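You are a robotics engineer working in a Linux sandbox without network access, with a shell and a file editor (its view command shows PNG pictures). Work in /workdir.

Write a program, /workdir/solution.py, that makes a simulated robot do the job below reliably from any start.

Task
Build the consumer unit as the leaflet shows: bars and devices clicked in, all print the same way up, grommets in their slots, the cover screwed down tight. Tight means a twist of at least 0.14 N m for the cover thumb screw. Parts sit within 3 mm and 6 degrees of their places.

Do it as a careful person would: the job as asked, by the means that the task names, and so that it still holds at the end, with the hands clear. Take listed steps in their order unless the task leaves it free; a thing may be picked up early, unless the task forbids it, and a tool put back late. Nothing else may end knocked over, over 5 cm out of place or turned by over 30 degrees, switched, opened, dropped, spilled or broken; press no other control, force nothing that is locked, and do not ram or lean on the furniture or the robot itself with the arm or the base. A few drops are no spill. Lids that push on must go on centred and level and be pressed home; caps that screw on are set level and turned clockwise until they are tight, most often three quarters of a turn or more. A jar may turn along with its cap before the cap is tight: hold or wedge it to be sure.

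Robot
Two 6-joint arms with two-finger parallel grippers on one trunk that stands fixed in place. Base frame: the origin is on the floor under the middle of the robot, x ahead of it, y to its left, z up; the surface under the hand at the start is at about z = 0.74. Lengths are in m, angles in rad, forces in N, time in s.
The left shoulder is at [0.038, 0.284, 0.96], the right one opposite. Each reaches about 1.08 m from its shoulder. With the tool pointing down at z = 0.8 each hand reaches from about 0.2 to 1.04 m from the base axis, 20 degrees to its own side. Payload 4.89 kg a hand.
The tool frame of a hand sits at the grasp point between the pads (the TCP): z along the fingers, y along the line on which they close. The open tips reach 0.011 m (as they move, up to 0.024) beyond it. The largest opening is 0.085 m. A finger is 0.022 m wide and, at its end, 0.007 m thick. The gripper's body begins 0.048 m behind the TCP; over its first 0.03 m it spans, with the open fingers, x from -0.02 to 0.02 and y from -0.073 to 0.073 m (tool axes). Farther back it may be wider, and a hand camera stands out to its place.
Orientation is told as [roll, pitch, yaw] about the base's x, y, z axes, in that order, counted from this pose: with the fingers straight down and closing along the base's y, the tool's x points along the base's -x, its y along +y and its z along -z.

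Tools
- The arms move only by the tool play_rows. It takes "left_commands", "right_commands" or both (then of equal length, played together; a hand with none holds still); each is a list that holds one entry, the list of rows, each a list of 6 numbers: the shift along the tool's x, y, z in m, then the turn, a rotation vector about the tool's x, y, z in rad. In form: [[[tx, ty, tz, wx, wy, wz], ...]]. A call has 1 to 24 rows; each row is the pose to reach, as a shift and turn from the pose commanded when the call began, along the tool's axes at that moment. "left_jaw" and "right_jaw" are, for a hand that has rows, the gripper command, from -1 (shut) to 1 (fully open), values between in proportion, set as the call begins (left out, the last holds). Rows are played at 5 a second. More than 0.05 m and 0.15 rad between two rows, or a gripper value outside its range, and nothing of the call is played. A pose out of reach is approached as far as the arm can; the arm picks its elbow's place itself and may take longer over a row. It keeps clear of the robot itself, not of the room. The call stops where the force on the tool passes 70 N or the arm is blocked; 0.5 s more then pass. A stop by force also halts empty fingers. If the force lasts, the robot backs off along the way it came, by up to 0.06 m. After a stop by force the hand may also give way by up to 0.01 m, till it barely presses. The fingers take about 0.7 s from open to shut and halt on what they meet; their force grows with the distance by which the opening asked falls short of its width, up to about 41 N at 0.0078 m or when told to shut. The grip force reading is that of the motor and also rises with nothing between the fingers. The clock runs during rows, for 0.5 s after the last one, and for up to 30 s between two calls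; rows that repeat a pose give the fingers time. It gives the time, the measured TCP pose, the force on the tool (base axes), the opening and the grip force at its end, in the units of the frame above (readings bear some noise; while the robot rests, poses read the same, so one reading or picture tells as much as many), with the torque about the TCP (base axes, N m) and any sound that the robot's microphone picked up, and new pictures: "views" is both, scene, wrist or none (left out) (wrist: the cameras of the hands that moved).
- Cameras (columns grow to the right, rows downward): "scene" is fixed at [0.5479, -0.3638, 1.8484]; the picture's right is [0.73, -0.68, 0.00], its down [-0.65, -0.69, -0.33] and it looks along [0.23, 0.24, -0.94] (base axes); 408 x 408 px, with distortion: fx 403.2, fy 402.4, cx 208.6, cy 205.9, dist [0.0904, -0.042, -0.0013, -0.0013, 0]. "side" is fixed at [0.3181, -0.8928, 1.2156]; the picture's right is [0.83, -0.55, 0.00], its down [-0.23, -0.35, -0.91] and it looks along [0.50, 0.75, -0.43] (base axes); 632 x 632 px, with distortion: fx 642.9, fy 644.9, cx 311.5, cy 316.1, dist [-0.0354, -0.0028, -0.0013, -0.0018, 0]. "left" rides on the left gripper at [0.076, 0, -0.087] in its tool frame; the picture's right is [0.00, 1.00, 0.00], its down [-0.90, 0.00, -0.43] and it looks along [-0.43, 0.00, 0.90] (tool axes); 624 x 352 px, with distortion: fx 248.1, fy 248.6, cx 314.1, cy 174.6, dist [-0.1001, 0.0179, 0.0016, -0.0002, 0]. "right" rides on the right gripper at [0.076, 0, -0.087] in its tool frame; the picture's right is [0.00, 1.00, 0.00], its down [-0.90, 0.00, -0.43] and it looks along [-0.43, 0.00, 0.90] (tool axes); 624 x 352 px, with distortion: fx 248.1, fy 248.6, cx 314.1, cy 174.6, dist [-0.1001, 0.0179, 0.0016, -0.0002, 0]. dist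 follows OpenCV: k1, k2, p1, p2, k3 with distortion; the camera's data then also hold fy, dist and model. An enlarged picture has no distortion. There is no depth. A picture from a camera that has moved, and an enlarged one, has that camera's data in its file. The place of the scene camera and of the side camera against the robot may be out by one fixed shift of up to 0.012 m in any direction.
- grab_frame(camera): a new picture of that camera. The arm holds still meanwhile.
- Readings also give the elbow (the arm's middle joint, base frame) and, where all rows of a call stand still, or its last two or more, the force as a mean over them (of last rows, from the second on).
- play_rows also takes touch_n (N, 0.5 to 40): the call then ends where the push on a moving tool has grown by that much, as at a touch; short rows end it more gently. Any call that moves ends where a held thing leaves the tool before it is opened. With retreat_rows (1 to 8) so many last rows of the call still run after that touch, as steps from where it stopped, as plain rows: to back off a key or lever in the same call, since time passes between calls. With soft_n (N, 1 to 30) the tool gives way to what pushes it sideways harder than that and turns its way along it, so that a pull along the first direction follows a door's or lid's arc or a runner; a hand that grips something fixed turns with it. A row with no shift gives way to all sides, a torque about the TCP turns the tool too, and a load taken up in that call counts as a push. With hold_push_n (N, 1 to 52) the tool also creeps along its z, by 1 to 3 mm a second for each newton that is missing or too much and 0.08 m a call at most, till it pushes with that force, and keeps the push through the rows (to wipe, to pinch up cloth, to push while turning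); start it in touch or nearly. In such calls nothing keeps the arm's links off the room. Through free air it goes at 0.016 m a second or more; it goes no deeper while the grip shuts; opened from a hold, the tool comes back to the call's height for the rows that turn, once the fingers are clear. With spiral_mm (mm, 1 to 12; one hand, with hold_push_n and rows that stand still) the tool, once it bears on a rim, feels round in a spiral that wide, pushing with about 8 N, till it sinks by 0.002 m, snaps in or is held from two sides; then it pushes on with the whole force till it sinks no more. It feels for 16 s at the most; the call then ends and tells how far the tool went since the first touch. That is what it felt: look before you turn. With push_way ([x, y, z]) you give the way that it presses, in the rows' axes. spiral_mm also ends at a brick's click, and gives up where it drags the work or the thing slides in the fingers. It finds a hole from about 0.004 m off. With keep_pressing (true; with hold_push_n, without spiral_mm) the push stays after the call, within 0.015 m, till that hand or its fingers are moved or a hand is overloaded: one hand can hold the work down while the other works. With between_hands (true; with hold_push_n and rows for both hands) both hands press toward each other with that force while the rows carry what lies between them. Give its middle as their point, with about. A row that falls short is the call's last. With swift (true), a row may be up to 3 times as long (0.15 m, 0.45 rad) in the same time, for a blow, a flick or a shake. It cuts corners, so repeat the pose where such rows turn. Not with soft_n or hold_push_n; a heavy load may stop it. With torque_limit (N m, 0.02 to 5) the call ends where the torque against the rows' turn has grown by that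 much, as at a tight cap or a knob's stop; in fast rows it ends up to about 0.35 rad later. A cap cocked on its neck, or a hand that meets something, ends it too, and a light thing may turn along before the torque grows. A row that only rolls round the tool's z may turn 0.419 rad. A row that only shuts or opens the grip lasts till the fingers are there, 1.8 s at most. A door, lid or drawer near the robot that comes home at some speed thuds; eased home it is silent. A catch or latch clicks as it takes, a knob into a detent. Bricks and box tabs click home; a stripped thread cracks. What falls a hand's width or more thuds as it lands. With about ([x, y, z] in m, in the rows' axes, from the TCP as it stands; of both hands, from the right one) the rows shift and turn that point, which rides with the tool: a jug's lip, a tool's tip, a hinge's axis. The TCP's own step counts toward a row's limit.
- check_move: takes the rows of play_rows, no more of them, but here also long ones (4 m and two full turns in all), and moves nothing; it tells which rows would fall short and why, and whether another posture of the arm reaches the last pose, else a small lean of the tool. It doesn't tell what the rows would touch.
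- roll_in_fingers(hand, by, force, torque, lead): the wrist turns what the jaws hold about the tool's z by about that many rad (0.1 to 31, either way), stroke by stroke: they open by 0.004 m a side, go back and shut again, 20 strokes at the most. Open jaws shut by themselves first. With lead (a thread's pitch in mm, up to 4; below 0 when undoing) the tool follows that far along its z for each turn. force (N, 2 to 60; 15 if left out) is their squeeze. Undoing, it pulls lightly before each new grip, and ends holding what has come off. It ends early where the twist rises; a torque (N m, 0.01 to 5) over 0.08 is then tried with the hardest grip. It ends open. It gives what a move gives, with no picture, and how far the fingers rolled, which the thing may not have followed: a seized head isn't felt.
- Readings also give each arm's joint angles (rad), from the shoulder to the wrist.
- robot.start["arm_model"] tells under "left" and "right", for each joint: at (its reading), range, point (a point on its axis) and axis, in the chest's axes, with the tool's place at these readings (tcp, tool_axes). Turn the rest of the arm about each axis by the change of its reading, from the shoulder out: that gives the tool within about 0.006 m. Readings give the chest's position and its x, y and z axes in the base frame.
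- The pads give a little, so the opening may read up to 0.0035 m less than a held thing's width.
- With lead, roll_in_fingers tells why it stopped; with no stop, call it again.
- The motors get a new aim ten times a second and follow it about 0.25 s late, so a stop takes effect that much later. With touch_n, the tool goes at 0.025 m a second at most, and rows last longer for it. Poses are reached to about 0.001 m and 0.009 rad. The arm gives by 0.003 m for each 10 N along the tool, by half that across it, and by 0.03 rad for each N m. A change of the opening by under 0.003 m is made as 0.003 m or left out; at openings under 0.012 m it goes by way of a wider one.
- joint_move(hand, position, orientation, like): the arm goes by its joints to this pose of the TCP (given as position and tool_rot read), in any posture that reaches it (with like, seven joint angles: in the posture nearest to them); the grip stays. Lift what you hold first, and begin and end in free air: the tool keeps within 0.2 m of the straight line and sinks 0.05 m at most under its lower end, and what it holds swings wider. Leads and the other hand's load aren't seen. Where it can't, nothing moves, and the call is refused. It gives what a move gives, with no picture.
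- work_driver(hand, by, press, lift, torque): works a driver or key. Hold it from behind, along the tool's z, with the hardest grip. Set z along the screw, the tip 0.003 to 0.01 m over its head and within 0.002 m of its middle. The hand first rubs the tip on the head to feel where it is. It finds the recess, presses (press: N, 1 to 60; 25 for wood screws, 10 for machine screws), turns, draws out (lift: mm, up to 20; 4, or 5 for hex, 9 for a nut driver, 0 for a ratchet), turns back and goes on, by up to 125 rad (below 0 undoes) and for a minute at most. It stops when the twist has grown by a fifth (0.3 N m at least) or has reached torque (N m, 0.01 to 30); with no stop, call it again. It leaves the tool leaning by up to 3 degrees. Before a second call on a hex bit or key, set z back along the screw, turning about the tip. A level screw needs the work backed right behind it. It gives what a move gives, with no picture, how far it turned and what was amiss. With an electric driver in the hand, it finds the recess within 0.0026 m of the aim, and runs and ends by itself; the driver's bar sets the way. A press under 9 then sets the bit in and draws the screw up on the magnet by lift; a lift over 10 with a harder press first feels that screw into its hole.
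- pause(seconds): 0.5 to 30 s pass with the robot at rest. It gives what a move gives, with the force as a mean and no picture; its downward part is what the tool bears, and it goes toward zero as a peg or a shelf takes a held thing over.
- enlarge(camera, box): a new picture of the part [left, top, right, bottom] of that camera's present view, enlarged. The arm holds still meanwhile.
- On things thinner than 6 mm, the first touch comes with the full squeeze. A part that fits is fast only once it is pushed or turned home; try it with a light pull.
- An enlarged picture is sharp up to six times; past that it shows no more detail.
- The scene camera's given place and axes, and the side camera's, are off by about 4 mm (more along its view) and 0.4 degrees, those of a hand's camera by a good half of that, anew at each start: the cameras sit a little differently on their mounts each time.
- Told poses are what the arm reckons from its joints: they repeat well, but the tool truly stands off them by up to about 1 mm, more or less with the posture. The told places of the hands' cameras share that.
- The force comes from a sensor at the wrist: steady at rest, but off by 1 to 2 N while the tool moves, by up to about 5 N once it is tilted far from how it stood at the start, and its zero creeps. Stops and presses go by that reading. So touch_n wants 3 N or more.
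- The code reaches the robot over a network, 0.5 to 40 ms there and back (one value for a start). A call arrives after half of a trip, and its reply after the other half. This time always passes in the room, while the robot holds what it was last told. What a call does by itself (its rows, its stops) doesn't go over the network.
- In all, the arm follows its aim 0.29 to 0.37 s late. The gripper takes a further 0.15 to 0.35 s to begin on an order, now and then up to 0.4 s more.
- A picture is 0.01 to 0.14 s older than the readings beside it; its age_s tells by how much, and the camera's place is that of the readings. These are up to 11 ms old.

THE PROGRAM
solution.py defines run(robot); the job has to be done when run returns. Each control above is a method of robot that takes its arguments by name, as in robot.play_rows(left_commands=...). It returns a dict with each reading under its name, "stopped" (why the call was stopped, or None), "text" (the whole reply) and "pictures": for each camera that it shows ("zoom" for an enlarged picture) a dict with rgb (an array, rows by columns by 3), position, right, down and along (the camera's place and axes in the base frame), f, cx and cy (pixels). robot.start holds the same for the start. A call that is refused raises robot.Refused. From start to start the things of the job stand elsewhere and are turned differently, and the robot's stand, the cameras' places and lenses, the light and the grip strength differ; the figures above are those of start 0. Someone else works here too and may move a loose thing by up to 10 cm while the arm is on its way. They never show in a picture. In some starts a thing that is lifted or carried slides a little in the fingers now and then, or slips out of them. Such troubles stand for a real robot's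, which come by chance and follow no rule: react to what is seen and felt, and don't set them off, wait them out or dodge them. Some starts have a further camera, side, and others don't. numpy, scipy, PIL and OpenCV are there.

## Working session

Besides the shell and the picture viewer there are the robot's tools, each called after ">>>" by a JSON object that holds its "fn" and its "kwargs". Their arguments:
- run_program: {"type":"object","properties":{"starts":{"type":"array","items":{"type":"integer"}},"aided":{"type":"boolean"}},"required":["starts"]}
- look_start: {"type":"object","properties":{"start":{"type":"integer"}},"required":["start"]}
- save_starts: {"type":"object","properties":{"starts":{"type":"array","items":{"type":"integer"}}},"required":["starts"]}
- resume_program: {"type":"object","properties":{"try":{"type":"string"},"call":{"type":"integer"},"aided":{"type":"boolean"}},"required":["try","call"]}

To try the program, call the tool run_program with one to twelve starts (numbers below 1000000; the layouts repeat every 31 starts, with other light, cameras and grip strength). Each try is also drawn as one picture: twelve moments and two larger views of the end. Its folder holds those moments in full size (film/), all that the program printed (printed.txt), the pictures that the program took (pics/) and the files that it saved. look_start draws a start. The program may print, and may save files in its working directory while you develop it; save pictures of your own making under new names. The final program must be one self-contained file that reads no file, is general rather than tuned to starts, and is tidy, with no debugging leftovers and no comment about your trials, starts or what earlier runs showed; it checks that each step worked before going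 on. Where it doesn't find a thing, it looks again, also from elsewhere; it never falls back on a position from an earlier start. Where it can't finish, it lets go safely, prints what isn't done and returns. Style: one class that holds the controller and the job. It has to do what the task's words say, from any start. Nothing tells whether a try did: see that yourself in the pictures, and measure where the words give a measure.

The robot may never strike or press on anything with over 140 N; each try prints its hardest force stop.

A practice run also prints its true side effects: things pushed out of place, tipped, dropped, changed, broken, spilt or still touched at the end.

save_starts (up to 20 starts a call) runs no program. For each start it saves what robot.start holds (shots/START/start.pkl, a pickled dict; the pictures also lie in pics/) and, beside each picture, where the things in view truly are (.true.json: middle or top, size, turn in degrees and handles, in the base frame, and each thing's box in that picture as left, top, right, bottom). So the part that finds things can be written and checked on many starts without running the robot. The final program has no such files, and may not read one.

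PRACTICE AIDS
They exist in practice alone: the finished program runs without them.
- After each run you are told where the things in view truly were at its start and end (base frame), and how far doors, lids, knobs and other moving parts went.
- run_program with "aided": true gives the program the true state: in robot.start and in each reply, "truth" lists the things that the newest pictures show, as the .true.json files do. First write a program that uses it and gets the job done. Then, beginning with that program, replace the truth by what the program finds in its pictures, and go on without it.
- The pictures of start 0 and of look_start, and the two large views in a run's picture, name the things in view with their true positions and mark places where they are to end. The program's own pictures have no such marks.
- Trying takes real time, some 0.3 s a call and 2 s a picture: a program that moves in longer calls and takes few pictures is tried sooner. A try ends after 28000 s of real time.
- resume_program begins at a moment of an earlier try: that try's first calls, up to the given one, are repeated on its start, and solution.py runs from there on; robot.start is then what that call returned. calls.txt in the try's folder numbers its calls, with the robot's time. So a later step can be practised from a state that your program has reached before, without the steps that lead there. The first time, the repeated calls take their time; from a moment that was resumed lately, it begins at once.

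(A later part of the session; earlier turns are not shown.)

```bash
cd /workdir; cat src/a_geometry.py src/b_parts.py src/c_arm.py
```

```text
"""Builds the consumer unit of the leaflet with two arms and their hand cameras.

Every part has a small model of convex solids. The hand cameras survey the table, colour proposes
where each part lies, and a fit of the model's edges gives its pose. A planner finds a grip that
suits both the pick and the seat, by way of the table or the screw stand where a part has to be
turned or handed to the other arm. Parts are measured again in the fingers, pressed home and checked.
"""
from functools import lru_cache
from itertools import combinations, product
from operator import itemgetter
from types import SimpleNamespace as Record

import cv2
import numpy as np
from scipy.spatial import ConvexHull, KDTree
from scipy.spatial.transform import Rotation

MM = 0.001
TABLE = 0.74
HANDS = ("left", "right")
SIDE = {"left": 1.0, "right": -1.0}
UP = np.array([0.0, 0.0, 1.0])
POINT_DOWN = np.diag([-1.0, 1.0, -1.0])
TONES = ("wood", "light", "white", "grey", "dark", "knurled", "neutral", "pale", "brass", "yellow", "red", "blue", "green")
score_of = itemgetter(0)


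# ---------------------------------------------------------------- poses

def turn(axis, degrees):
    """Rotation matrix about the x, y or z axis."""
    return Rotation.from_euler(axis, degrees, degrees=True).as_matrix()


def pose(position=(0, 0, 0), rotation=np.eye(3)):
    out = np.eye(4)
    out[:3, :3], out[:3, 3] = rotation, position
    return out


def inverse(frame):
    return pose(-frame[:3, :3].T @ frame[:3, 3], frame[:3, :3].T)


def carried(frame, points):
    """Points of a frame, told in its parent frame."""
    return np.asarray(points) @ frame[:3, :3].T + frame[:3, 3]


def shifted(frame, step):
    return pose(frame[:3, 3] + step, frame[:3, :3])


def level(frame):
    """The nearest pose that stands upright on the table."""
    return pose((*frame[:2, 3], TABLE), turn("z", np.degrees(np.arctan2(frame[1, 0], frame[0, 0]))))


def step_of(frame):
    """A pose as a shift and a rotation vector."""
    return np.r_[frame[:3, 3], Rotation.from_matrix(frame[:3, :3]).as_rotvec()]


def pose_of(step):
    return pose(step[:3], Rotation.from_rotvec(step[3:]).as_matrix())


def gap(first, second):
    """Distance and angle between two poses."""
    step = step_of(inverse(first) @ second)
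    return np.linalg.norm(step[:3]), np.linalg.norm(step[3:])


def unit(vector):
    return vector / np.maximum(np.linalg.norm(vector, axis=-1, keepdims=True), 1e-12)


# ---------------------------------------------------------------- solids (given in mm)

def solid(points, tone, smooth=False):
    points = np.array(points, float) * MM
    equations = ConvexHull(points).equations
    _, first = np.unique(equations.round(6) + 0.0, axis=0, return_index=True)
    return Record(points=points, planes=equations[first], tone=tone, smooth=smooth)


def box(x, y, z, tone):
    return solid(list(product(x, y, z)), tone)


def tapered(x, y, levels, tone):
    """Stacked rectangles (z, half x, half y) about one upright axis."""
    return solid([(x + i * a, y + j * b, z) for z, a, b in levels for i in (-1, 1) for j in (-1, 1)], tone)


def drum(x, y, levels, tone, sides=20):
    """Stacked circles (z, radius) about one upright axis."""
    angles = np.arange(sides) * 2 * np.pi / sides
    return solid([(x + r * np.cos(a), y + r * np.sin(a), z) for z, r in levels for a in angles], tone, True)


def bulk(solids):
    """Convex solids taken as one thing that takes up room and hides what lies behind it."""
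    most = max(len(s.planes) for s in solids)
    bounds = np.array([[s.points.min(axis=0) for s in solids], [s.points.max(axis=0) for s in solids]])
    low, high = bounds[0].min(axis=0), bounds[1].max(axis=0)
    return Record(solids=solids, bounds=bounds, tones=np.array([TONES.index(s.tone) for s in solids]),
                  planes=np.array([s.planes[np.minimum(np.arange(most), len(s.planes) - 1)] for s in solids]),
                  corners=np.array(list(product(*zip(low, high)))), centre=(low + high) / 2,
                  radius=np.linalg.norm(high - low) / 2)


def inside(model, points):
    """For each point and solid of a model, whether the point lies in it."""
    within = ((points[:, None] > model.bounds[0]) & (points[:, None] < model.bounds[1])).all(axis=2)
    point, index = np.nonzero(within)
    planes = model.planes[index]
    within[point, index] = (np.einsum("mpk,mk->mp", planes[..., :3], points[point]) + planes[..., 3] < 0).all(axis=1)
    return within


def cast(origins, rays, things):
    """How far each ray runs till it meets one of the things (model, pose), and the tone that it meets."""
    distances, tones = np.full(len(rays), np.inf), np.zeros(len(rays), int)
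    origins = np.broadcast_to(origins, rays.shape)
    for model, frame in things:
        offset = carried(frame, model.centre) - origins
        along = np.maximum((offset * rays).sum(axis=1, keepdims=True), 0)
        near = np.flatnonzero(np.linalg.norm(offset - along * rays, axis=1) < model.radius)
        if not len(near):
            continue
        start, way = carried(inverse(frame), origins[near]), rays[near] @ frame[:3, :3] + 1e-9
        enter, leave = 0, np.inf
        for axis in range(3):
            low, high = (model.bounds[:, None, :, axis] - start[:, axis, None]) / way[:, axis, None]
            enter, leave = np.maximum(enter, np.minimum(low, high)), np.minimum(leave, np.maximum(low, high))
        ray, index = np.nonzero(leave > enter)
        planes = model.planes[index]
        slope = np.einsum("mpk,mk->mp", planes[..., :3], way[ray]) + 1e-12
        cut = -(np.einsum("mpk,mk->mp", planes[..., :3], start[ray]) + planes[..., 3] + 0.08 * MM) / slope
        enter = np.where(slope < 0, cut, 0).max(axis=1).clip(0)
        enter[np.where(slope > 0, cut, np.inf).min(axis=1) <= enter] = np.inf
        np.minimum.at(distances, near[ray], enter)
        first = (enter == distances[near[ray]]) & (enter < np.inf)
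        tones[near[ray[first]]] = model.tones[index[first]]
    return distances, tones


def hidden(points, eye, things):
    """Which points one of the things hides from the eye."""
    return cast(points, unit(eye - points), things)[0] < np.inf


def edge_samples(solids, spacing):
    """Points along the edges that can show: rows of place, direction, both face normals, roundness."""
    rows = []
    for index, s in enumerate(solids):
        touches = np.abs(s.points @ s.planes[:, :3].T + s.planes[:, 3]) < 1e-7
        for a, b in combinations(range(len(s.planes)), 2):
            ends = s.points[touches[:, a] & touches[:, b]]
            if len(ends) != 2:
                continue
            length = np.linalg.norm(ends[1] - ends[0])
            first, second = s.planes[a, :3], s.planes[b, :3]
            if length < (0.4 if s.smooth else 2.5) * MM:
                continue
            count = max(1, round(length / spacing))
            for t in (np.arange(count) + 0.5) / count:
                rows.append(np.r_[ends[0] + t * (ends[1] - ends[0]), (ends[1] - ends[0]) / length,
                                  first, second, s.smooth and first @ second > 0.8, index])
    rows = np.array(rows)
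    model, own, filled, alike = bulk(solids), rows[:, 13].astype(int), [], []
    for i, j in ((1, -1), (-1, 1), (1, 1)):
        hit = inside(model, rows[:, :3] + 0.1 * MM * (i * rows[:, 6:9] + j * rows[:, 9:12]))
        filled.append(hit.any(axis=1))
        alike.append((hit & (model.tones == model.tones[own, None])).any(axis=1))
    count = np.sum(filled, axis=0)
    seam = (count == 1) & np.any(alike, axis=0)
    return rows[(count < 3) & ~seam]


def face_samples(solids, spacing):
    """Points on the bare faces, with their normals and tones."""
    rng = np.random.default_rng(0)
    points, normals, tones = [], [], []
    for s in solids:
        hull = ConvexHull(s.points)
        corners = s.points[hull.simplices]
        areas = np.linalg.norm(np.cross(corners[:, 1] - corners[:, 0], corners[:, 2] - corners[:, 0]), axis=1)
        chosen = rng.choice(len(areas), int(hull.area / spacing ** 2) + 1, p=areas / areas.sum())
        points.append(np.einsum("mc,mck->mk", rng.dirichlet(np.ones(3), len(chosen)), corners[chosen]))
        normals.append(hull.equations[chosen, :3])
        tones += [TONES.index(s.tone)] * len(chosen)
    points, normals = np.vstack(points), np.vstack(normals)
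    bare = ~inside(bulk(solids), points + 0.1 * MM * normals).any(axis=1)
    return Record(points=points[bare], normals=normals[bare], tones=np.array(tones)[bare])


def shape(solids, spacing=2.5):
    """The model of a part: its bulk, with samples of its edges and faces."""
    return Record(**vars(bulk(solids)), edges=edge_samples(solids, spacing * MM),
                  faces=face_samples(solids, 1.4 * spacing * MM))
# ---------------------------------------------------------------- the parts (mm)

HALF_TURN = pose(rotation=turn("z", 180))
UPRIGHT = [np.eye(3)]
WAYS = [("isolator", -90), ("RCD", -54), ("red breaker", -27), ("yellow breaker", -9), ("blue breaker", 9),
        ("blue breaker", 27), ("green breaker", 45), ("green breaker", 63), ("blank", 81), ("blank", 99)]
POSTS = [(-112, -64), (112, 64)]


def case_shape():
    teeth = [(-135, -72.3), (-47.7, -12.3), (12.3, 47.7), (72.3, 135)]
    body = [box((-135, 135), (-90, 90), (0, 4), "neutral"), box((-135, 135), (87, 90), (0, 54), "white"),
            box((-135, 135), (-90, -87), (0, 30), "white"), box((-116, 116), (-17.3, 17.3), (10.4, 11.4), "pale")]
    body += [box((s * 132, s * 135), (-90, 90), (0, 54), "white") for s in (-1, 1)]
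    body += [box(span, (-90, -87), (30, 54), "white") for span in teeth]
    body += [box((x - 31.4, x + 31.4), (51.7, 72.3), (4, 28), "dark") for x in (-50, 40)]
    body += [drum(x, y, [(4, 8), (54, 8)], "brass", 12) for x, y in POSTS]
    details = [drum(x, y, [(54, 3.7), (54.2, 3.7)], "dark", 12) for x, y in POSTS]
    details += [box((x - 7.5, x + 7.5), (-3, 3), (11.4, 11.6), "dark") for x in range(-100, 101, 25)]
    details += [box((-110, 110), (s * 20, s * 40), (4, 6), "dark") for s in (-1, 1)]
    return shape(body + details + [box((-108, 108), (-47, -41.5), (4, 4.3), "brass")], 5)


def cover_shape():
    body = [box((-135, 135), (s * 23.2, s * 90), (8, 10.5), "white") for s in (-1, 1)]
    body += [box((s * 109.2, s * 135), (-23.2, 23.2), (8, 10.5), "white") for s in (-1, 1)]
    body += [box((-112.5, 112.5), (s * 23.2, s * 26.6), (10.5, 23), "white") for s in (-1, 1)]
    body += [box((s * 109.2, s * 112.5), (-23.2, 23.2), (10.5, 23), "white") for s in (-1, 1)]
    body += [box((s * 122, s * 130), (t * 77, t * 85), (0, 8), "white") for s in (-1, 1) for t in (-1, 1)]
    details = [drum(x, y, [(10.5, 3.3), (10.7, 3.3)], "dark", 12) for x, y in POSTS]
    details += [solid([(x, y, z) for x, y in ((-107.3, 43), (-73, 43), (-90.2, 73)) for z in (10.5, 10.7)], "yellow")]
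    details += [box(span, (-37, -32), (10.5, 10.7), tone) for span, tone in (
        ((-108, -72), "dark"), ((-36, -18), "red"), ((0, 36), "blue"), ((36, 72), "green"))]
    return shape(body + details, 5)


def device_shape(half, tone, toggle):
    body = [tapered(0, 0, [(6.6, half - 1.6, 40), (9.3, half, 40), (46, half, 40)], tone),
            tapered(0, 0, [(46, half, 22.5), (64.6, half, 22.5), (66, half - 0.9, 21.1)], tone)]
    body += [tapered(0, y, [(0, half - 2.7, 9.8), (1.2, half - 1.5, 11), (6.6, half - 1.5, 11)], "white")
             for y in (-29, 29)]
    if not toggle:
        return shape(body)
    profile = [(-11.5, 66), (-4.5, 66), (-16.2, 73.7), (-11.1, 73.7)]
    body.append(solid([(s * (half - 3), y, z) for s in (-1, 1) for y, z in profile], toggle))
    terminals = [drum(x, y, [(46, 3.8), (46.2, 3.8)], "pale", 10) for x in np.arange(8.75 - half, half, 18) for y in (-31, 31)]
    return shape(body + terminals + [box((1.3 - half, half - 1.3), (6.5, 17.6), (66, 66.2), "pale"),
                                     box((3 - half, half - 3), (-16, 1), (66, 66.2), "dark")])


def pinch(axis, width, middle, angles, depths, shifts=((0, 0, 0),), rolls=(0, 180)):
    """Grips that close along one axis of a part: (finger tips' place, tool axes, width).

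    The fingers come from above at angle 0 and turn about the closing axis; their tips pass the middle by a depth.
    """
    level = {"x": turn("z", 90), "y": np.eye(3), "z": turn("x", 90)}[axis] @ POINT_DOWN
    turned = [turn(axis, angle) @ level @ turn("z", roll) for angle in angles for roll in rolls]
    return [((np.add(middle, shift) + depth * axes[:, 2]) * MM, axes, width * MM)
            for axes in turned for depth in depths for shift in shifts]


def kind(model, pinches=(), rests=UPRIGHT, odd_rests=(), count=1, twins=1, handed=False, top=None, snaps=False):
    """What is known of one sort of part.

    It rests on the table in one of its rests or, after a fall, in an odd one. Its twins are the turns about
    its z that leave it as it was; a handed part only looks much the same after half a turn. Its top is
    where a finger may press it home.
    """
    def on_table(rest):
        return pose((0, 0, TABLE - min((s.points @ rest[2]).min() for s in model.solids)), rest)

    return Record(model=model, pinches=pinches, count=count, handed=handed, top=top, snaps=snaps,
                  rests=[on_table(rest) for rest in rests], odd_rests=[on_table(rest) for rest in odd_rests],
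                  twins=np.array([pose(rotation=turn("z", 360 * k / twins)) for k in range(twins)]))


def device_kind(ways, tone, toggle, count=1):
    half, around = 9 * ways - 0.25, range(0, 360, 15)
    shifts = [(x, 0, 0) for x in (-9, -6, -4.5, -3, 0, 3, 4.5, 6, 9)]
    grips = pinch("y", 45, (0, 0, 57), range(-45, 46, 15), (-1, 0.5, 2, 5, 7.5, 9), shifts)
    grips += pinch("y", 45, (0, 0, 61), (-105, -90, -75, -60, 60, 75, 90, 105), (0, 3, 6), shifts[1::3])
    grips += pinch("x", 2 * half, (0, 0, 38), around, (-14, -6, 2))
    grips += pinch("z", 46, (0, 0, 23), around, (1, 5), [(0, -37, 0), (0, 37, 0)])
    return kind(device_shape(half, tone, toggle), grips, UPRIGHT + [turn("y", 90), turn("y", -90)],
                [turn("x", 90), turn("x", -90)], count, 1 if toggle else 2, bool(toggle),
                (0, 11 if toggle else 0, 66), True)


def bar_kind(tone):
    model = shape([tapered(0, 0, [(0, 27, 6), (1, 28, 7), (21, 28, 7)], tone),
                   box((-25, 25), (-3.4, 3.4), (21, 24.6), "brass")], spacing=2)
    shifts = [(0, y, z) for y in (-3, 0, 3) for z in (0, 3)]
    grips = pinch("x", 56, (0, 0, 13), range(0, 360, 15), (-1, 1, 3, 5), shifts, rolls=[0])
    grips += pinch("y", 14, (0, 0, 13), range(0, 360, 15), (-2, 1, 4), rolls=[0])
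    grips += pinch("z", 24.6, (0, 0, 12.3), range(0, 180, 15), (-2, 1, 4))
    return kind(model, grips, UPRIGHT + [turn("x", 90)], [turn("x", 180), turn("y", 90)], twins=2,
                top=(0, 0, 24.6), snaps=True)


def grommet_kind():
    model = shape([box((-16, 16), (s * 2.1, s * 6.1), (0, 28), "dark") for s in (-1, 1)]
                  + [box((-11.7, 11.7), (-2.1, 2.1), (4, 28), "dark")], spacing=2)
    shifts = [(0, y, z) for y in (-3, 0, 3) for z in (0, 6)]
    grips = pinch("y", 12.4, (0, 0, 16), range(0, 360, 15), (-3, 1, 5), rolls=[0])
    grips += pinch("x", 32, (0, 0, 16), range(0, 360, 15), (-6, -3, 0, 4), shifts, rolls=[0])
    return kind(model, grips, UPRIGHT, [turn("x", 90), turn("x", 180), turn("y", 90)], count=3, twins=2,
                top=(0, 0, 28))


def screw_kind():
    model = shape([drum(0, 0, [(0, 9.9), (12, 9.9), (13.2, 8.7)], "knurled"),
                   drum(0, 0, [(-14.8, 2.2), (0, 2.2)], "pale", 8)], spacing=1.5)
    grips = pinch("y", 20, (0, 0, 6), range(0, 181, 15), (-1.5, 0, 2, 3.5))
    grips += pinch("z", 28, (0, 0, -0.8), (0,), (5, 7), [(x, 0, 0) for x in (-6, 0, 6)])
    return kind(model, grips, [turn("y", 90)], [turn("y", 180)], count=2, twins=24, top=(0, 0, 13.2))


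def stand_shape():
    marks = [drum(s * x, 0, [(18, 3.6), (18.2, 3.6)], tone, 12) for s in (-1, 1) for x, tone in ((25, "dark"), (44, "pale"))]
    return shape([box((-51, 51), (-14, 14), (0, 18), "light")] + marks, 2)


def wall_grips():
    tilts, depth = range(-45, 46, 15), (4,)
    return (pinch("y", 3, (0, 0, 44), tilts, depth, [(x, y, 0) for x in (-90, -30, 30, 90) for y in (-88.5, 88.5)])
            + pinch("x", 3, (0, 0, 44), tilts, depth, [(x, y, 0) for x in (-133.5, 133.5) for y in (-34, 0, 34)]))


KINDS = {
    "leaflet": kind(shape([box((-210, 210), (0, 3), (z, z + 75.5), "pale") for z in np.arange(4) * 75.5], spacing=12),
                    rests=[turn("x", -24.3)]),
    "case": kind(case_shape(), wall_grips(), handed=True),
    "cover": kind(cover_shape(), pinch("y", 53.3, (0, 0, 18), range(-45, 46, 15), (-1, 1.5, 4, 6),
                                       [(x, 0, 0) for x in (-15, 0, 15)]), handed=True, top=(0, -25, 23)),
    "isolator": device_kind(2, "dark", "red"),
    "RCD": device_kind(2, "white", "dark"),
    "red breaker": device_kind(1, "red", "dark"),
    "yellow breaker": device_kind(1, "yellow", "dark"),
    "blue breaker": device_kind(1, "blue", "dark", 2),
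    "green breaker": device_kind(1, "green", "dark", 2),
    "blank": device_kind(1, "grey", None, 2),
    "blue bar": bar_kind("blue"),
    "green bar": bar_kind("green"),
    "stand": kind(stand_shape(), twins=2),
    "grommet": grommet_kind(),
    "screw": screw_kind(),
}

SEATS = [(name, pose(np.array(place) * MM)) for name, place in (
    [("blue bar", (-50, 62, 22)), ("green bar", (40, 62, 22))] + [("grommet", (x, -88.5, 26)) for x in (-60, 0, 60)]
    + [(name, (x, 0, 6)) for name, x in WAYS] + [("cover", (0, 0, 46))] + [("screw", (x, y, 61.5)) for x, y in POSTS])]


@lru_cache(maxsize=None)
def unit_kind(seated):
    """The case as one thing with the parts that sit in it, given as indices into SEATS."""
    members = [("case", np.eye(4))] + [SEATS[index] for index in sorted(seated)]
    return kind(shape([solid(carried(seat, s.points) / MM, s.tone, s.smooth)
                       for name, seat in members for s in KINDS[name].model.solids], 5), handed=True)
# ---------------------------------------------------------------- arm and gripper

UPPER_ARM, FOREARM, ARM_OFFSET, WRIST_LINK, TOOL_LENGTH = 0.425, 0.392, 0.134, 0.100, 0.242
JOINT_LOW = np.array([-2.9, -1.6, 0.22, 0.7, 0.4, -2.93])
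JOINT_HIGH = np.array([2.9, 1.9, 2.6, 4.6, 2.74, 2.93])
OPEN, PLAY = 0.085, 0.009
CAMERA = pose((0.076, 0, -0.087), turn("y", -25.45) @ turn("z", 90))


def arm_base(hand):
    return np.array([0.06, SIDE[hand] * 0.42, 0.96])


def arm_chain(hand, joints):
    """For a stack of joint angles: the tool's poses, and four places along the forearm and the wrist."""
    side = SIDE[hand]
    heading, shoulder, elbow, wrist, lean, roll = joints.T
    swing = Rotation.from_euler("z", -side * heading[:, None]).as_matrix()
    pitch = shoulder + elbow - wrist
    upper, fore, link = (np.stack([np.sin(angle), 0 * angle, np.cos(angle)], axis=1)
                         for angle in (shoulder, shoulder + elbow, pitch + np.pi / 2))
    steps = [UPPER_ARM * upper + 0.7 * FOREARM * fore, 0.3 * FOREARM * fore,
             np.zeros_like(fore) - [0, side * ARM_OFFSET, 0], WRIST_LINK * link]
    places = np.stack(steps, axis=1).cumsum(axis=1) @ swing.transpose(0, 2, 1) + arm_base(hand)
    angles = np.stack([pitch, side * (lean - np.pi / 2), side * roll], axis=1)
    tools = np.tile(np.eye(4), (len(joints), 1, 1))
    tools[:, :3, :3] = swing @ Rotation.from_euler("YXZ", angles).as_matrix() @ POINT_DOWN
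    tools[:, :3, 3] = places[:, 3] + TOOL_LENGTH * tools[:, :3, 2]
    return tools, places


def arm_joints(hand, tools):
    """Joint angles (elbow up) for one tool pose or a stack of them, and which are within reach."""
    side, axes = SIDE[hand], tools[..., :3, :3] @ POINT_DOWN
    wrist = tools[..., :3, 3] - TOOL_LENGTH * tools[..., :3, 2] - arm_base(hand)
    radius = np.maximum(np.hypot(wrist[..., 0], wrist[..., 1]), ARM_OFFSET + 1e-6)
    heading = np.arctan2(wrist[..., 1], wrist[..., 0]) + side * np.arcsin(ARM_OFFSET / radius)
    cos, sin = np.cos(heading)[..., None], np.sin(heading)[..., None]
    outward, sideways = cos * axes[..., 0, :] + sin * axes[..., 1, :], cos * axes[..., 1, :] - sin * axes[..., 0, :]
    pitch = np.arctan2(outward[..., 2], axes[..., 2, 2])
    far = np.sqrt(radius ** 2 - ARM_OFFSET ** 2) - WRIST_LINK * np.cos(pitch)
    high = wrist[..., 2] + WRIST_LINK * np.sin(pitch)
    elbow = np.arccos(np.clip((far ** 2 + high ** 2 - UPPER_ARM ** 2 - FOREARM ** 2) / (2 * UPPER_ARM * FOREARM), -1, 1))
    shoulder = np.arctan2(far, high) - np.arctan2(FOREARM * np.sin(elbow), UPPER_ARM + FOREARM * np.cos(elbow))
    joints = np.stack([-side * heading, shoulder, elbow, shoulder + elbow - pitch,
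                       np.pi / 2 - side * np.arcsin(np.clip(sideways[..., 2], -1, 1)),
                       side * np.arctan2(sideways[..., 0], sideways[..., 1])], axis=-1)
    return joints, ((joints > JOINT_LOW) & (joints < JOINT_HIGH)).all(axis=-1)


def tip_reach(width):
    """How far the finger tips stand beyond the tool's origin at this opening."""
    return np.sqrt(0.0575 ** 2 - (0.037 - (OPEN - width) / 2) ** 2) - 0.033


def finger_solids(opening, grow=0.0):
    """Pad, knuckle and links of both fingers at an opening in mm."""
    tip, inner, solids = tip_reach(opening * MM) / MM, opening / 2, []
    for side in (-1, 1):
        for levels in (((tip + grow, 11, inner, inner + 7), (tip - 38, 11, inner, inner + 14)),
                       ((tip - 30, 14, inner + 7, inner + 14), (tip - 39, 19.5, inner + 1, inner + 20),
                        (tip - 48, 19.5, inner, inner + 32), (-78, 19.5, 7, 69), (-95, 19.5, 7, 69))):
            solids.append(solid([(i * (half + grow), side * y, z) for z, half, near, far in levels
                                 for i in (-1, 1) for y in (near - grow / 2, far + grow)], "dark"))
    return solids


@lru_cache(maxsize=None)
def hand_outline(opening):
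    """What the gripper hides from its camera, at an opening in mm."""
    return bulk(finger_solids(opening, grow=1.5) + [box((-22, 22), (-45, 45), (-100, -56), "dark")])


@lru_cache(maxsize=None)
def hand_skin(width, grow=0.0):
    """Points on the finger pads and on the rest of the hand, as it opens and shuts on a width in mm."""
    closed, opened = finger_solids(width, grow), finger_solids(min(width + PLAY / MM, OPEN / MM), grow)
    camera = solid(carried(CAMERA, np.array(list(product((-14, 14), (-14, 14), (-26, 0)))) * MM) / MM, "dark")
    rest = opened[1::2] + [camera, box((-20, 20), (-26, 26), (-100, -48), "dark"),
                           box((-54, 75), (-14, 14), (-125, -85), "dark"), drum(0, 0, [(-200, 42), (-96, 38)], "dark", 12)]
    pads = [s.points for s in closed[::2]] + [edge_samples([s], 4 * MM)[:, :3] for s in closed[::2] + opened[::2]]
    return np.vstack(pads), np.vstack([s.points for s in rest] + [edge_samples(rest, 14 * MM)[:, :3],
                                                                   face_samples(rest, 18 * MM).points])
```

```bash
cd /workdir; cat src/d_vision.py src/e_finding.py; sed -n 278,292p src/h_job.py; cat dev/t_plan.py dev/build.py
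```

```text
# ---------------------------------------------------------------- pictures

def project(view, points):
    """Pixels and depths of base-frame points."""
    local = carried(inverse(view.pose), points)
    return local[:, :2] / np.maximum(local[:, 2:], 1e-3) * view.focal + view.centre, local[:, 2]


def in_frame(view, pixels, depth, margin):
    size = np.array(view.image.shape[1::-1])
    return (depth > 0.03) & (pixels >= margin).all(axis=1) & (pixels <= size - 1 - margin).all(axis=1)


def sample(image, pixels):
    pixels = np.asarray(pixels, np.float32)
    return cv2.remap(image, pixels[..., 0], pixels[..., 1], cv2.INTER_LINEAR, borderMode=cv2.BORDER_REPLICATE)


def visible_edges(view, model, frame, things):
    """The model's edge samples that this view shows."""
    edges = model.edges
    points, eye = carried(frame, edges[:, :3]), view.pose[:3, 3]
    rays = unit(eye - points) @ frame[:3, :3]
    first, second = (rays * edges[:, 6:9]).sum(axis=1), (rays * edges[:, 9:12]).sum(axis=1)
    keep = in_frame(view, *project(view, points), 4) & (np.maximum(first, second) > 0)
    keep &= ((edges[:, 12] == 0) | (first * second < 0)) & (np.abs((rays * edges[:, 3:6]).sum(axis=1)) < 0.95)
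    others = [thing for thing in things if thing[0] is not model or not np.array_equal(thing[1], frame)]
    keep[keep] = ~hidden(points[keep], eye, [(model, frame)] + view.blinds + others)
    return edges[keep]


def edge_lines(view, frame, edges):
    """Places, pixels, pixel normals and pixels per metre of edge samples."""
    points = carried(frame, edges[:, :3])
    pixels, depth = project(view, points)
    along = unit(project(view, points + 0.2 * MM * edges[:, 3:6] @ frame[:3, :3].T)[0] - pixels)
    return points, pixels, along[:, ::-1] * [1, -1], view.focal / depth


def edge_contrast(view, pixels, normals, offsets):
    """How clear an edge lies across each normal at these pixel offsets: 1 is about the least that counts."""
    along = normals[:, ::-1] * [-1, 1]
    offsets = np.r_[offsets[0] - 1, offsets, offsets[-1] + 1]
    line = pixels[:, None] + offsets[None, :, None] * normals[:, None]
    strips = [sample(view.image, line + k * along[:, None]) for k in (-2, 0, 2)]
    mean = sum(strips) / 3
    across = np.linalg.norm(mean[:, 2:] - mean[:, :-2], axis=2)
    lengthwise = np.linalg.norm(strips[2] - strips[0], axis=2)[:, 1:-1] / 2
    return across, np.maximum(across - lengthwise, 0) / (5 + 0.09 * mean[:, 1:-1].mean(axis=2))


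def match_edges(view, pixels, normals, reach):
    """Offset in pixels to the nearest clear edge along each normal, and a weight for it."""
    span = int(np.ceil(reach)) + 1
    offsets = np.arange(-span, span + 1.0)
    across, contrast = edge_contrast(view, pixels, normals, offsets)
    before, here, after = across[:, :-2], across[:, 1:-1], across[:, 2:]
    worth = np.where((here >= before) & (here > after), np.tanh(contrast[:, 1:-1] / 2.5), 0)
    best = (worth * np.exp(-0.5 * (offsets[1:-1] / (0.6 * reach)) ** 2)).argmax(axis=1)
    pick = np.arange(len(best)), best
    bend = np.minimum(before[pick] - 2 * here[pick] + after[pick], -1e-6)
    fine = np.clip(0.5 * (before[pick] - after[pick]) / bend, -0.5, 0.5)
    return offsets[1:-1][best] + fine, np.clip(3 * worth[pick] - 0.5, 0, 1)


def edge_equations(view, frame, edges, reach):
    """Weighted linear equations for a base-frame shift of each edge sample (reach in metres)."""
    points, pixels, normals, scale = edge_lines(view, frame, edges)
    reach = max(1.5, reach * np.median(scale))
    offset, weight = match_edges(view, pixels, normals, reach)
    slopes = np.stack([((project(view, points + 1e-4 * axis)[0] - pixels) * normals).sum(axis=1) / 1e-4
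                       for axis in np.eye(3)], axis=1)
    weight = np.sqrt(weight / (1 + (offset / (0.4 * reach)) ** 2)) / (0.6 + 0.3 * reach)
    return points, slopes * weight[:, None], offset * weight


def twist_columns(frame, points, slopes):
    """Slopes against a shift and turn of the frame, in its own axes."""
    return np.hstack([slopes @ frame[:3, :3], np.cross(points - frame[:3, 3], slopes) @ frame[:3, :3]])


def fit(model, frame, views, things, freedom, reaches=(4, 3, 2, 1.2, 0.7, 0.5)):
    """Fit a model's pose to the edges in the views.

    freedom is (axes, spreads): how far the model may shift along and turn about these axes.
    """
    axes, spreads = freedom
    pivot = pose(carried(frame, model.centre), axes)
    held, step = inverse(pivot) @ frame, np.zeros(6)
    for reach in reaches:
        seen = [(view, visible_edges(view, model, frame, things)) for view in views]
        for _ in range(2):
            rows, values = [np.diag(1 / spreads)], [-step / spreads]
            for view, edges in seen:
                if len(edges) >= 6:
                    points, slopes, offsets = edge_equations(view, frame, edges, reach * MM)
                    rows.append(twist_columns(pose(carried(frame, model.centre), axes), points, slopes) / 3)
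                    values.append(offsets / 3)
            step += np.linalg.lstsq(np.vstack(rows), np.concatenate(values), rcond=None)[0]
            frame = pivot @ pose_of(step) @ held
    return frame


def calibrate(parts, views, mounts, reaches):
    """Fit how the cameras sit on the hands together with the places of the parts on the table."""
    first_view, first_part = 6 * len(HANDS), 6 * len(HANDS) + 3 * len(views)
    spreads = np.r_[np.tile([3 * MM] * 3 + [0.005] * 3, len(HANDS)), np.full(3 * len(views), 0.3 * MM),
                    np.tile([0.01, 0.01, 0.2], len(parts))]
    state = np.r_[np.concatenate([step_of(mounts[hand]) for hand in HANDS]), np.zeros(len(spreads) - first_view)]
    for reach in reaches:
        normal, right = np.diag(spreads ** -2), -state / spreads ** 2
        things = outlines(parts)
        for (v, view), (p, part) in product(enumerate(views), enumerate(parts)):
            edges = visible_edges(view, part.kind.model, part.frame, things)
            if len(edges) >= 6:
                points, slopes, offsets = edge_equations(view, part.frame, edges, reach * MM)
                rows = np.hstack([-twist_columns(view.pose, points, slopes), -slopes,
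                                  twist_columns(pose(part.frame[:3, 3]), points, slopes)[:, [0, 1, 5]]]) / 2
                columns = np.r_[6 * HANDS.index(view.hand) + np.arange(6), first_view + 3 * v + np.arange(3),
                                first_part + 3 * p + np.arange(3)]
                normal[np.ix_(columns, columns)] += rows.T @ rows
                right[columns] += rows.T @ offsets / 2
        change = np.linalg.solve(normal, right)
        state[:first_part] += change[:first_part]
        mounts.update({hand: pose_of(step) for hand, step in zip(HANDS, state[:first_view].reshape(-1, 6))})
        for view, slip in zip(views, state[first_view:first_part].reshape(-1, 3)):
            view.pose = shifted(view.told @ mounts[view.hand], slip)
        for part, (x, y, yaw) in zip(parts, change[first_part:].reshape(-1, 3)):
            part.frame = pose(part.frame[:3, 3] + [x, y, 0], turn("z", np.degrees(yaw)) @ part.frame[:3, :3])


def outlines(parts):
    return [(part.kind.model, part.frame) for part in parts]


def edge_support(model, frame, views, things):
    """How well edges in the views bear a model's outline out, from 0 to 1, and on how many samples that rests.

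    The worst of the model's three directions counts half, so that a part that slid along its length is noticed.
    """
    hits, counts = np.zeros(3), np.zeros(3)
    for view in views:
        edges = visible_edges(view, model, frame, things)
        rays = carried(inverse(frame), view.pose[:3, 3]) - edges[:, :3]
        edges = edges[(rays * edges[:, 6:9]).sum(axis=1) * (rays * edges[:, 9:12]).sum(axis=1) < 0]
        if len(edges) >= 6:
            _, pixels, normals, scale = edge_lines(view, frame, edges)
            offset, weight = match_edges(view, pixels, normals, 3.0)
            axes = np.abs(edges[:, 3:6]).argmax(axis=1)
            hits += np.bincount(axes, weight * np.exp(-0.5 * (offset / np.maximum(1.2, 0.7 * MM * scale)) ** 2), 3)
            counts += np.bincount(axes, minlength=3)
    overall, few = hits.sum() / (counts.sum() + 10), 0.1 * counts.sum() + 5
    return (overall + ((hits + few * overall) / (counts + few)).min()) / 2, counts.sum()
# ---------------------------------------------------------------- finding things

LABELS = ("wood", "light", "shade", "white", "grey", "dark", "red", "yellow", "blue", "green")
CHROMA = [("red", 0.62, 0.04), ("yellow", 0.17, 0.55), ("yellow", 0.0, 0.3), ("blue", -0.18, -0.4), ("green", -0.33, 0.42)]
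LIKES = {
    "wood": {"wood": 1, "light": 1, "shade": 0},
    "light": {"light": 1, "wood": -0.2, "yellow": 0.5},
    "white": {"white": 1, "grey": 0.5, "dark": -0.5, "shade": -0.5},
    "grey": {"white": 0.5, "grey": 1, "dark": 0.3, "shade": -0.5},
    "dark": {"grey": 0.3, "dark": 1, "shade": 0},
    "knurled": {"dark": 1, "grey": 0.8, "white": 0, "shade": 0.2},
    "neutral": {"white": 1, "grey": 1, "dark": 1, "shade": 0},
    "pale": {"white": 1, "grey": 1, "dark": 0.3, "shade": -0.3},
    "brass": {"yellow": 1, "light": 0.5, "shade": 0.5, "wood": 0, "red": 0.3, "dark": 0.3, "grey": 0, "white": 0},
    "yellow": {"yellow": 1, "white": 0, "light": -0.3, "dark": -0.5, "shade": -0.5},
    **{tone: {tone: 1, "dark": -0.5, "shade": -0.5, "white": -0.5} for tone in ("red", "blue", "green")}}
LIKENESS = np.array([[LIKES[tone].get(label, -1) for label in LABELS] for tone in TONES], np.float32)
CELL, CORNER, CELLS = 0.003, np.array([0.42, -0.84]), (300, 560)
ON_TABLE = (np.eye(3), np.array([0.01, 0.01, 1e-5, 1e-4, 1e-4, 0.2]))
ANY_WAY = (np.eye(3), np.array([0.006, 0.006, 0.006, 0.15, 0.15, 0.15]))


def colour_labels(image, usual_wood):
    """The colour of each pixel as an index into LABELS, judged against the table's wood; and the wood's brightness."""
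    red, green, blue = np.moveaxis(image, 2, 0)
    chroma = np.dstack([red - green, green - blue]) / (image.max(axis=2, keepdims=True) + 8)
    value, wood_chroma = image.mean(axis=2), np.array([0.22, 0.21])
    woody = (np.linalg.norm(chroma - wood_chroma, axis=2) < 0.09) & (value > 60)
    if woody.mean() > 0.15:
        wood_chroma, usual_wood = np.median(chroma[woody], axis=0), np.median(value[woody])
    names, *centres = zip(("wood", *wood_chroma), ("grey", *0.15 * wood_chroma), *CHROMA)
    nearest = np.argmin([((chroma - centre) ** 2).sum(axis=2) for centre in zip(*centres)], axis=0)
    wood, neutral = (nearest == 0).astype(np.float32), nearest == 1
    light = value * cv2.blur(wood, (81, 81)) > 1.12 * cv2.blur(value * wood, (81, 81))
    value /= usual_wood
    labels = np.array([LABELS.index(name) for name in names], np.uint8)[nearest]
    for name, where in (("light", (wood > 0) & light), ("shade", (wood > 0) & (value < 0.4)),
                        ("white", neutral & (value > 1.5)), ("dark", neutral & (value < 0.72) | (value < 0.12))):
        labels[where] = LABELS.index(name)
    return labels, usual_wood


def free_pixels(view, things):
    """1 where neither the hand nor one of the things shows."""
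    mask = np.ones(view.labels.shape, np.uint8)
    for model, frame in view.blinds + things:
        for s in model.solids:
            pixels, depth = project(view, carried(frame, s.points))
            if (depth > 0.005).sum() > 2:
                cv2.fillConvexPoly(mask, cv2.convexHull(pixels[depth > 0.005].round().astype(np.int32)), 0)
    return cv2.erode(mask, np.ones((5, 5))).astype(np.float32)


def grid_warp(view, height):
    """The mapping from the cells of the table's grid, at this height, to the pixels of a view."""
    lens = np.array([[view.focal, 0, view.centre[0]], [0, view.focal, view.centre[1]], [0, 0, 1]])
    return lens @ inverse(view.pose)[:3] @ [[CELL, 0, CORNER[0]], [0, CELL, CORNER[1]], [0, 0, height], [0, 0, 1]]


def tone_map(views, masks, tone, height):
    """Over the grid of the table: how well the views agree that there is this tone at this height."""
    total = np.zeros(CELLS[::-1] + (2,), np.float32)
    for view, mask in zip(views, masks):
        warp = grid_warp(view, height)
        ahead = np.add.outer(warp[2, 1] * np.arange(CELLS[1]), warp[2, 0] * np.arange(CELLS[0]) + warp[2, 2]) > 0
        total += ahead[..., None] * cv2.warpPerspective(np.dstack([LIKENESS[tone][view.labels] * mask, mask]), warp,
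                                                        CELLS, flags=cv2.INTER_LINEAR | cv2.WARP_INVERSE_MAP)
    return (total[..., 0] - 0.2) / (total[..., 1] + 0.3)


def cell_steps(offsets):
    """Level offsets as steps of the index into the flattened grid."""
    return np.round(offsets[..., :2] / CELL).astype(int) @ [1, CELLS[0]]


def bench_map(views):
    """The cells that belong to the table top, judged from the wood along its front."""
    wood = tone_map(views, [free_pixels(view, []) for view in views], TONES.index("wood"), TABLE) > 0.3
    wood = cv2.morphologyEx(wood.astype(np.uint8), cv2.MORPH_OPEN, np.ones((7, 7)))
    front = np.argmax(wood.sum(axis=0) > 0.4 * wood.sum(axis=0).max())
    rows = np.flatnonzero(wood[:, front:front + 50].any(axis=1))
    bench = np.zeros_like(wood)
    bench[rows[0]:rows[-1] + 1, front:-30] = 1
    return bench


def template(model, rest):
    """Points on a resting part with their tones, the commonest tone, and points just outside its rim."""
    rng = np.random.default_rng(0)
    points, tones = carried(rest, model.faces.points), model.faces.tones
    upward, low = model.faces.normals @ rest[2, :3], points[:, 2] < TABLE + 0.09
    top = low & (upward > 0.3)
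    top[top] = ~hidden(points[top] + 0.3 * MM * UP, 100 * UP, [(model, rest)])
    used = top | low & (np.abs(upward) < 0.3) & (points[:, 2] > TABLE + 0.02) & (rng.random(len(points)) < 0.3)
    names, counts = np.unique(tones[used], return_counts=True)
    shares = np.sqrt(counts) / np.sqrt(counts).sum()
    chosen = np.concatenate([rng.choice(np.flatnonzero(used & (tones == name)), int(70 * share) + 1)
                             for name, share in zip(names, shares)])
    rim = rng.choice(points[top], 3000) + 6 * MM * unit(rng.normal(size=(3000, 3)) * [1, 1, 0])
    rim = rim[KDTree(points[top, :2]).query(rim[:, :2])[0] > 4.5 * MM]
    rim = rim[~hidden(rim * [1, 1, 0], 100 * UP, [(model, rest)])][:40]
    return points[chosen], tones[chosen], names[counts.argmax()], rim


def proposals(kind, views, things, bench):
    """Poses in which a part of this kind may rest on the table, with their scores, the likeliest first."""
    bench = cv2.dilate(bench, np.ones((5, 5)))
    masks = [free_pixels(view, things) * cv2.warpPerspective(bench, grid_warp(view, TABLE), view.labels.shape[::-1])
             for view in views]
    layer = lru_cache(maxsize=None)(lambda tone, level: tone_map(views, masks, tone, TABLE + 5 * MM * level))
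    model, found = kind.model, []
    stride, tried, yaw_step = (4, 6000, 5) if model.radius > 0.1 else (1, 2000, 10)
    for rest, doubt in [(rest, 0.0) for rest in kind.rests] + [(rest, 0.12) for rest in kind.odd_rests]:
        rest = shifted(rest, -carried(rest, model.centre) * [1, 1, 0])
        points, tones, main, rim = template(model, rest)
        levels, rim_levels = (np.round((each[:, 2] - TABLE) / (5 * MM)) for each in (points, rim))

        def match(places, yaws):
            cells, turns = cell_steps(places - CORNER)[:, None], turn("z", yaws[:, None])
            top = sum(layer(tone, level).take(cells + cell_steps(turns @ point), mode="clip")
                      for point, tone, level in zip(points, tones, levels))
            beside = sum(layer(main, level).take(cells + cell_steps(turns @ point), mode="clip").clip(-0.5)
                         for point, level in zip(rim, rim_levels))
            return top / len(points) - 0.5 * beside / len(rim)

        span = int(1.6 * np.linalg.norm(points[:, :2], axis=1).mean() / CELL) | 1
        rough = np.mean([layer(main, level) for level in levels[tones == main]], axis=0)
        rough = cv2.blur(rough, (span, span)) - cv2.blur(rough, (4 * span + 1, 4 * span + 1))
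        rough += 2 * (rough - cv2.dilate(rough, np.ones((span, span))))
        rough = np.where(bench > 0, rough, -9)[::stride, ::stride]
        likely = np.unravel_index(np.argsort(-rough, axis=None)[:tried], rough.shape)
        places, yaws = CORNER + CELL * stride * np.stack(likely[::-1], axis=1), np.arange(0, 360, yaw_step)
        scores = match(places, yaws)
        for rank in range(2 * kind.count + (8 if model.radius < 0.02 and not doubt else 2)):
            where, which = np.unravel_index(scores.argmax(), scores.shape)
            scores[np.linalg.norm(places - places[where], axis=1) < 0.8 * model.radius + 4 * MM * rank] = -9
            near = places[where] + CELL * np.array(list(product(range(-2 * stride, 2 * stride + 1), repeat=2)))
            near_yaws = yaws[which] + yaw_step * np.linspace(-1, 1, 9)
            fine = match(near, near_yaws)
            where, which = np.unravel_index(fine.argmax(), fine.shape)
            found.append((fine.max() - doubt, doubt, pose((*near[where], 0), turn("z", near_yaws[which])) @ rest))
    return sorted(found, key=score_of, reverse=True)


def colour_support(model, frame, views, things):
    """How well the colours in the views agree with the model's visible faces, from -1 to 1."""
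    faces, total, weight = model.faces, 0.0, 3.0
    points, normals = carried(frame, faces.points), faces.normals @ frame[:3, :3].T
    for view in views:
        eye = view.pose[:3, 3]
        pixels, depth = project(view, points)
        facing = (unit(eye - points) * normals).sum(axis=1)
        seen = in_frame(view, pixels, depth, 1) & (facing > 0.2)
        seen[seen] = ~hidden(points[seen], eye, [(model, frame)] + view.blinds + things)
        labels = view.labels[tuple(pixels[seen].round().astype(int).T[::-1])]
        total += facing[seen] @ LIKENESS[faces.tones[seen], labels]
        weight += facing[seen].sum()
    return total / weight


def belief(model, frame, views, things):
    """How well colours and edges bear a pose out: about 0.7 if it is right, under 0.45 if it is wrong."""
    return 0.35 * colour_support(model, frame, views, things) + 0.65 * edge_support(model, frame, views, things)[0]


def showing(views, model, frame):
    """The views in which some of a model lies."""
    points = carried(frame, model.edges[::10, :3])
    return [view for view in views if in_frame(view, *project(view, points), 4).mean() > 0.2]


def overlap(model, frame, things):
    """The share of a model's surface that lies within other things."""
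    points = carried(frame, model.faces.points[::4] - 1.5 * MM * model.faces.normals[::4])
    return sum(inside(other, carried(inverse(place), points)).any(axis=1).mean() for other, place in things
               if np.linalg.norm(carried(place, other.centre) - carried(frame, model.centre)) < other.radius + model.radius)


def settle(kind, frame, views, things, freedom=ON_TABLE, jumps=()):
    """Fit a pose, also from a jump aside and the other way round. Returns the best belief and its pose."""
    model, views = kind.model, showing(views, kind.model, frame)
    pivot = pose(carried(frame, model.faces.points.mean(axis=0)))
    starts = [frame] + [shifted(frame, jump * MM * side * axis) for jump in jumps for side in (-1, 1)
                        for axis in frame[:3, :2].T]
    if model.radius < 0.04 and abs(frame[2, 2]) < 0.5 and freedom is ON_TABLE:
        starts += [pivot @ pose(rotation=turn("z", yaw)) @ inverse(pivot) @ frame
                   for yaw in ((60, 120, 180, 240, 300) if model.radius < 0.02 else (180,))]
    ways = [fit(model, start, views, things, freedom, (6, 4, 3, 2, 1.2)) for start in starts]
    ways += [way @ HALF_TURN for way in ways if kind.handed]
    return max(((belief(model, way, views, things) - 0.02 * (way is not ways[0]), way) for way in ways), key=score_of)


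def find(kind, count, views, things, bench):
    """The poses of up to count resting parts of one kind, apart from the known things."""
    fitted, found = [], []
    listed, large = proposals(kind, views, things, bench), kind.model.radius > 0.1
    for score, doubt, frame in listed[:6 * kind.count + 2]:
        if score > min(0.4, listed[0][0] - 0.3) and sum(score > 0.68 for score, _ in fitted) < 3 * count:
            score, frame = settle(kind, frame, views, things, jumps=[12] if large and kind.handed else [])
            fitted.append((score - doubt, frame))
    for score, frame in sorted(fitted, key=score_of, reverse=True):
        others = things + [(kind.model, place) for place in found]
        if score > (0.3 if large else 0.48) and len(found) < count and overlap(kind.model, frame, others) < 0.03:
            found.append(frame)
    if 0 < len(found) < count:
        found += find(kind, count - len(found), views, things + [(kind.model, place) for place in found], bench)
    return found

    def set_down(self, frame):
        """Put the held part on the table."""
        hand, part = self.held.hand, self.held.part
        self.travel(hand, shifted(frame @ self.held.grip, LIFT * UP))
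        self.measure_held(self.look(hand, carried(part.frame, part.kind.model.corners)))
        target = frame @ self.held.grip
        self.line(hand, shifted(target, LIFT * UP))
        if self.feel(hand, shifted(target, 5 * MM * UP)) < 2.5 * MM:
            self.feel(hand, shifted(target, -1.5 * MM * UP), 2 * MM)
        self.release(hand)
        part.frame = frame

    def aim(self, seat):
        """Measure the held part and its seat in one picture. Returns the tool pose that brings them together."""
import sys,time; sys.path.insert(0,'/workdir/dev')
from scene import *
exec(open('/workdir/src/h_job.py').read())
def tilt(T): return int(round(np.degrees(np.arccos(np.clip(-T[2,2],-1,1)))*np.sign(T[2,0]+1e-9)))
class Fake(Assembler):
    def __init__(s,P,bench):
        s.parts,s.lost,s.seated,s.bench,s.held=[],[],frozenset(),bench,None; s.txt=''
        for p in P: s.add(p.name,p.frame)
        s.tools=dict(PARK); s.widths=dict.fromkeys(HANDS,OPEN); s.rows=0; s.tr=0
    def follow(s,hand,path,opening=None,**k):
        s.tools[hand]=path[-1]; s.rows+=len(path)
        if opening is not None: s.widths[hand]=opening
    def carry_out(s,m,index=None):
        end=m.goal@m.twin; s.txt+=f" {m.hand[0]}{m.width*1000:.0f}[{tilt(m.start@m.grip)}>{tilt(end@m.grip)}]{m.cost:.0f}"+('s' if m.final and m.short else '')+('' if m.part.name==SEATS[s.index][0] else '!'+m.part.name)
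        t=time.time(); s.travel(m.hand,shifted(m.start@m.grip,LIFT*UP),m.width); s.held=m; s.travel(m.hand,shifted(end@m.grip,LIFT*UP)); s.held=None; s.tr+=time.time()-t
        m.part.frame=end
        if m.final: s.mark_seated(m.part,index)
    def grasp(s,m): s.m=m; s.tools[m.hand]=m.start@m.grip; s.txt+=f' drag {m.hand[0]}{tilt(m.start@m.grip)} {np.round(m.grip[:2,3]*1000)}'; s.p0=m.start[:3,3]; return True
    def release(s,h): s.txt+=f' by {np.round((s.first("case").frame[:2,3]-s.p0[:2])*1000)}'; s.tools[h]=shifted(s.tools[h],LIFT*UP)
    def look(s,h): return None
    def measure_case(s,*a): pass
for n in map(int,sys.argv[1:]):
    a=Fake(*load_scene(n)); T0=time.time()
    for i,(name,seat) in enumerate(SEATS):
        if i<15 and os.environ.get('LATE'): a.mark_seated(a.first(name),i); continue
        a.index=i; a.txt+='|'+name.replace(' breaker','')[:5]
        try:
            for step in [a.draw_case_near]*(name=='cover')+[a.advance]:
                for k in range(6):
                    if step(i): break
                else: a.txt+=' LOOP'
        except RuntimeError as e: a.txt+=' ERR '+str(e)
    print(n,round(time.time()-T0),'route',round(a.tr),a.txt,flush=True)
"""python3 dev/build.py [final | dev [RUN_DIR CALL [exp.py]]]"""
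import glob,sys,pickle,base64,zlib
src='\n\n'.join(open(f).read() for f in sorted(glob.glob('/workdir/src/[a-z]_*.py')))
def records(path):
    out=[]
    with open(path,'rb') as f:
        while True:
            try: out.append(pickle.load(f))
            except EOFError: return out
if __name__=='__main__':
    if sys.argv[1:2]!=['final']:
        res=None
        if len(sys.argv)>3 and sys.argv[2]!='-':
            st=[s for s in records(sys.argv[2]+'/states.pkl') if s['call']==int(sys.argv[3])][-1]
            res=base64.b64encode(zlib.compress(pickle.dumps((st,*pickle.load(open(sys.argv[2]+'/bench.pkl','rb')))))).decode()
        src+=f'\n_RESUME={res!r}\n'+open('/workdir/dev/debug.py').read()+(open(sys.argv[4]).read() if len(sys.argv)>4 else '')
    open('/workdir/solution.py','w').write(src); compile(src,'solution.py','exec'); print(len(src.splitlines()),'lines')
```

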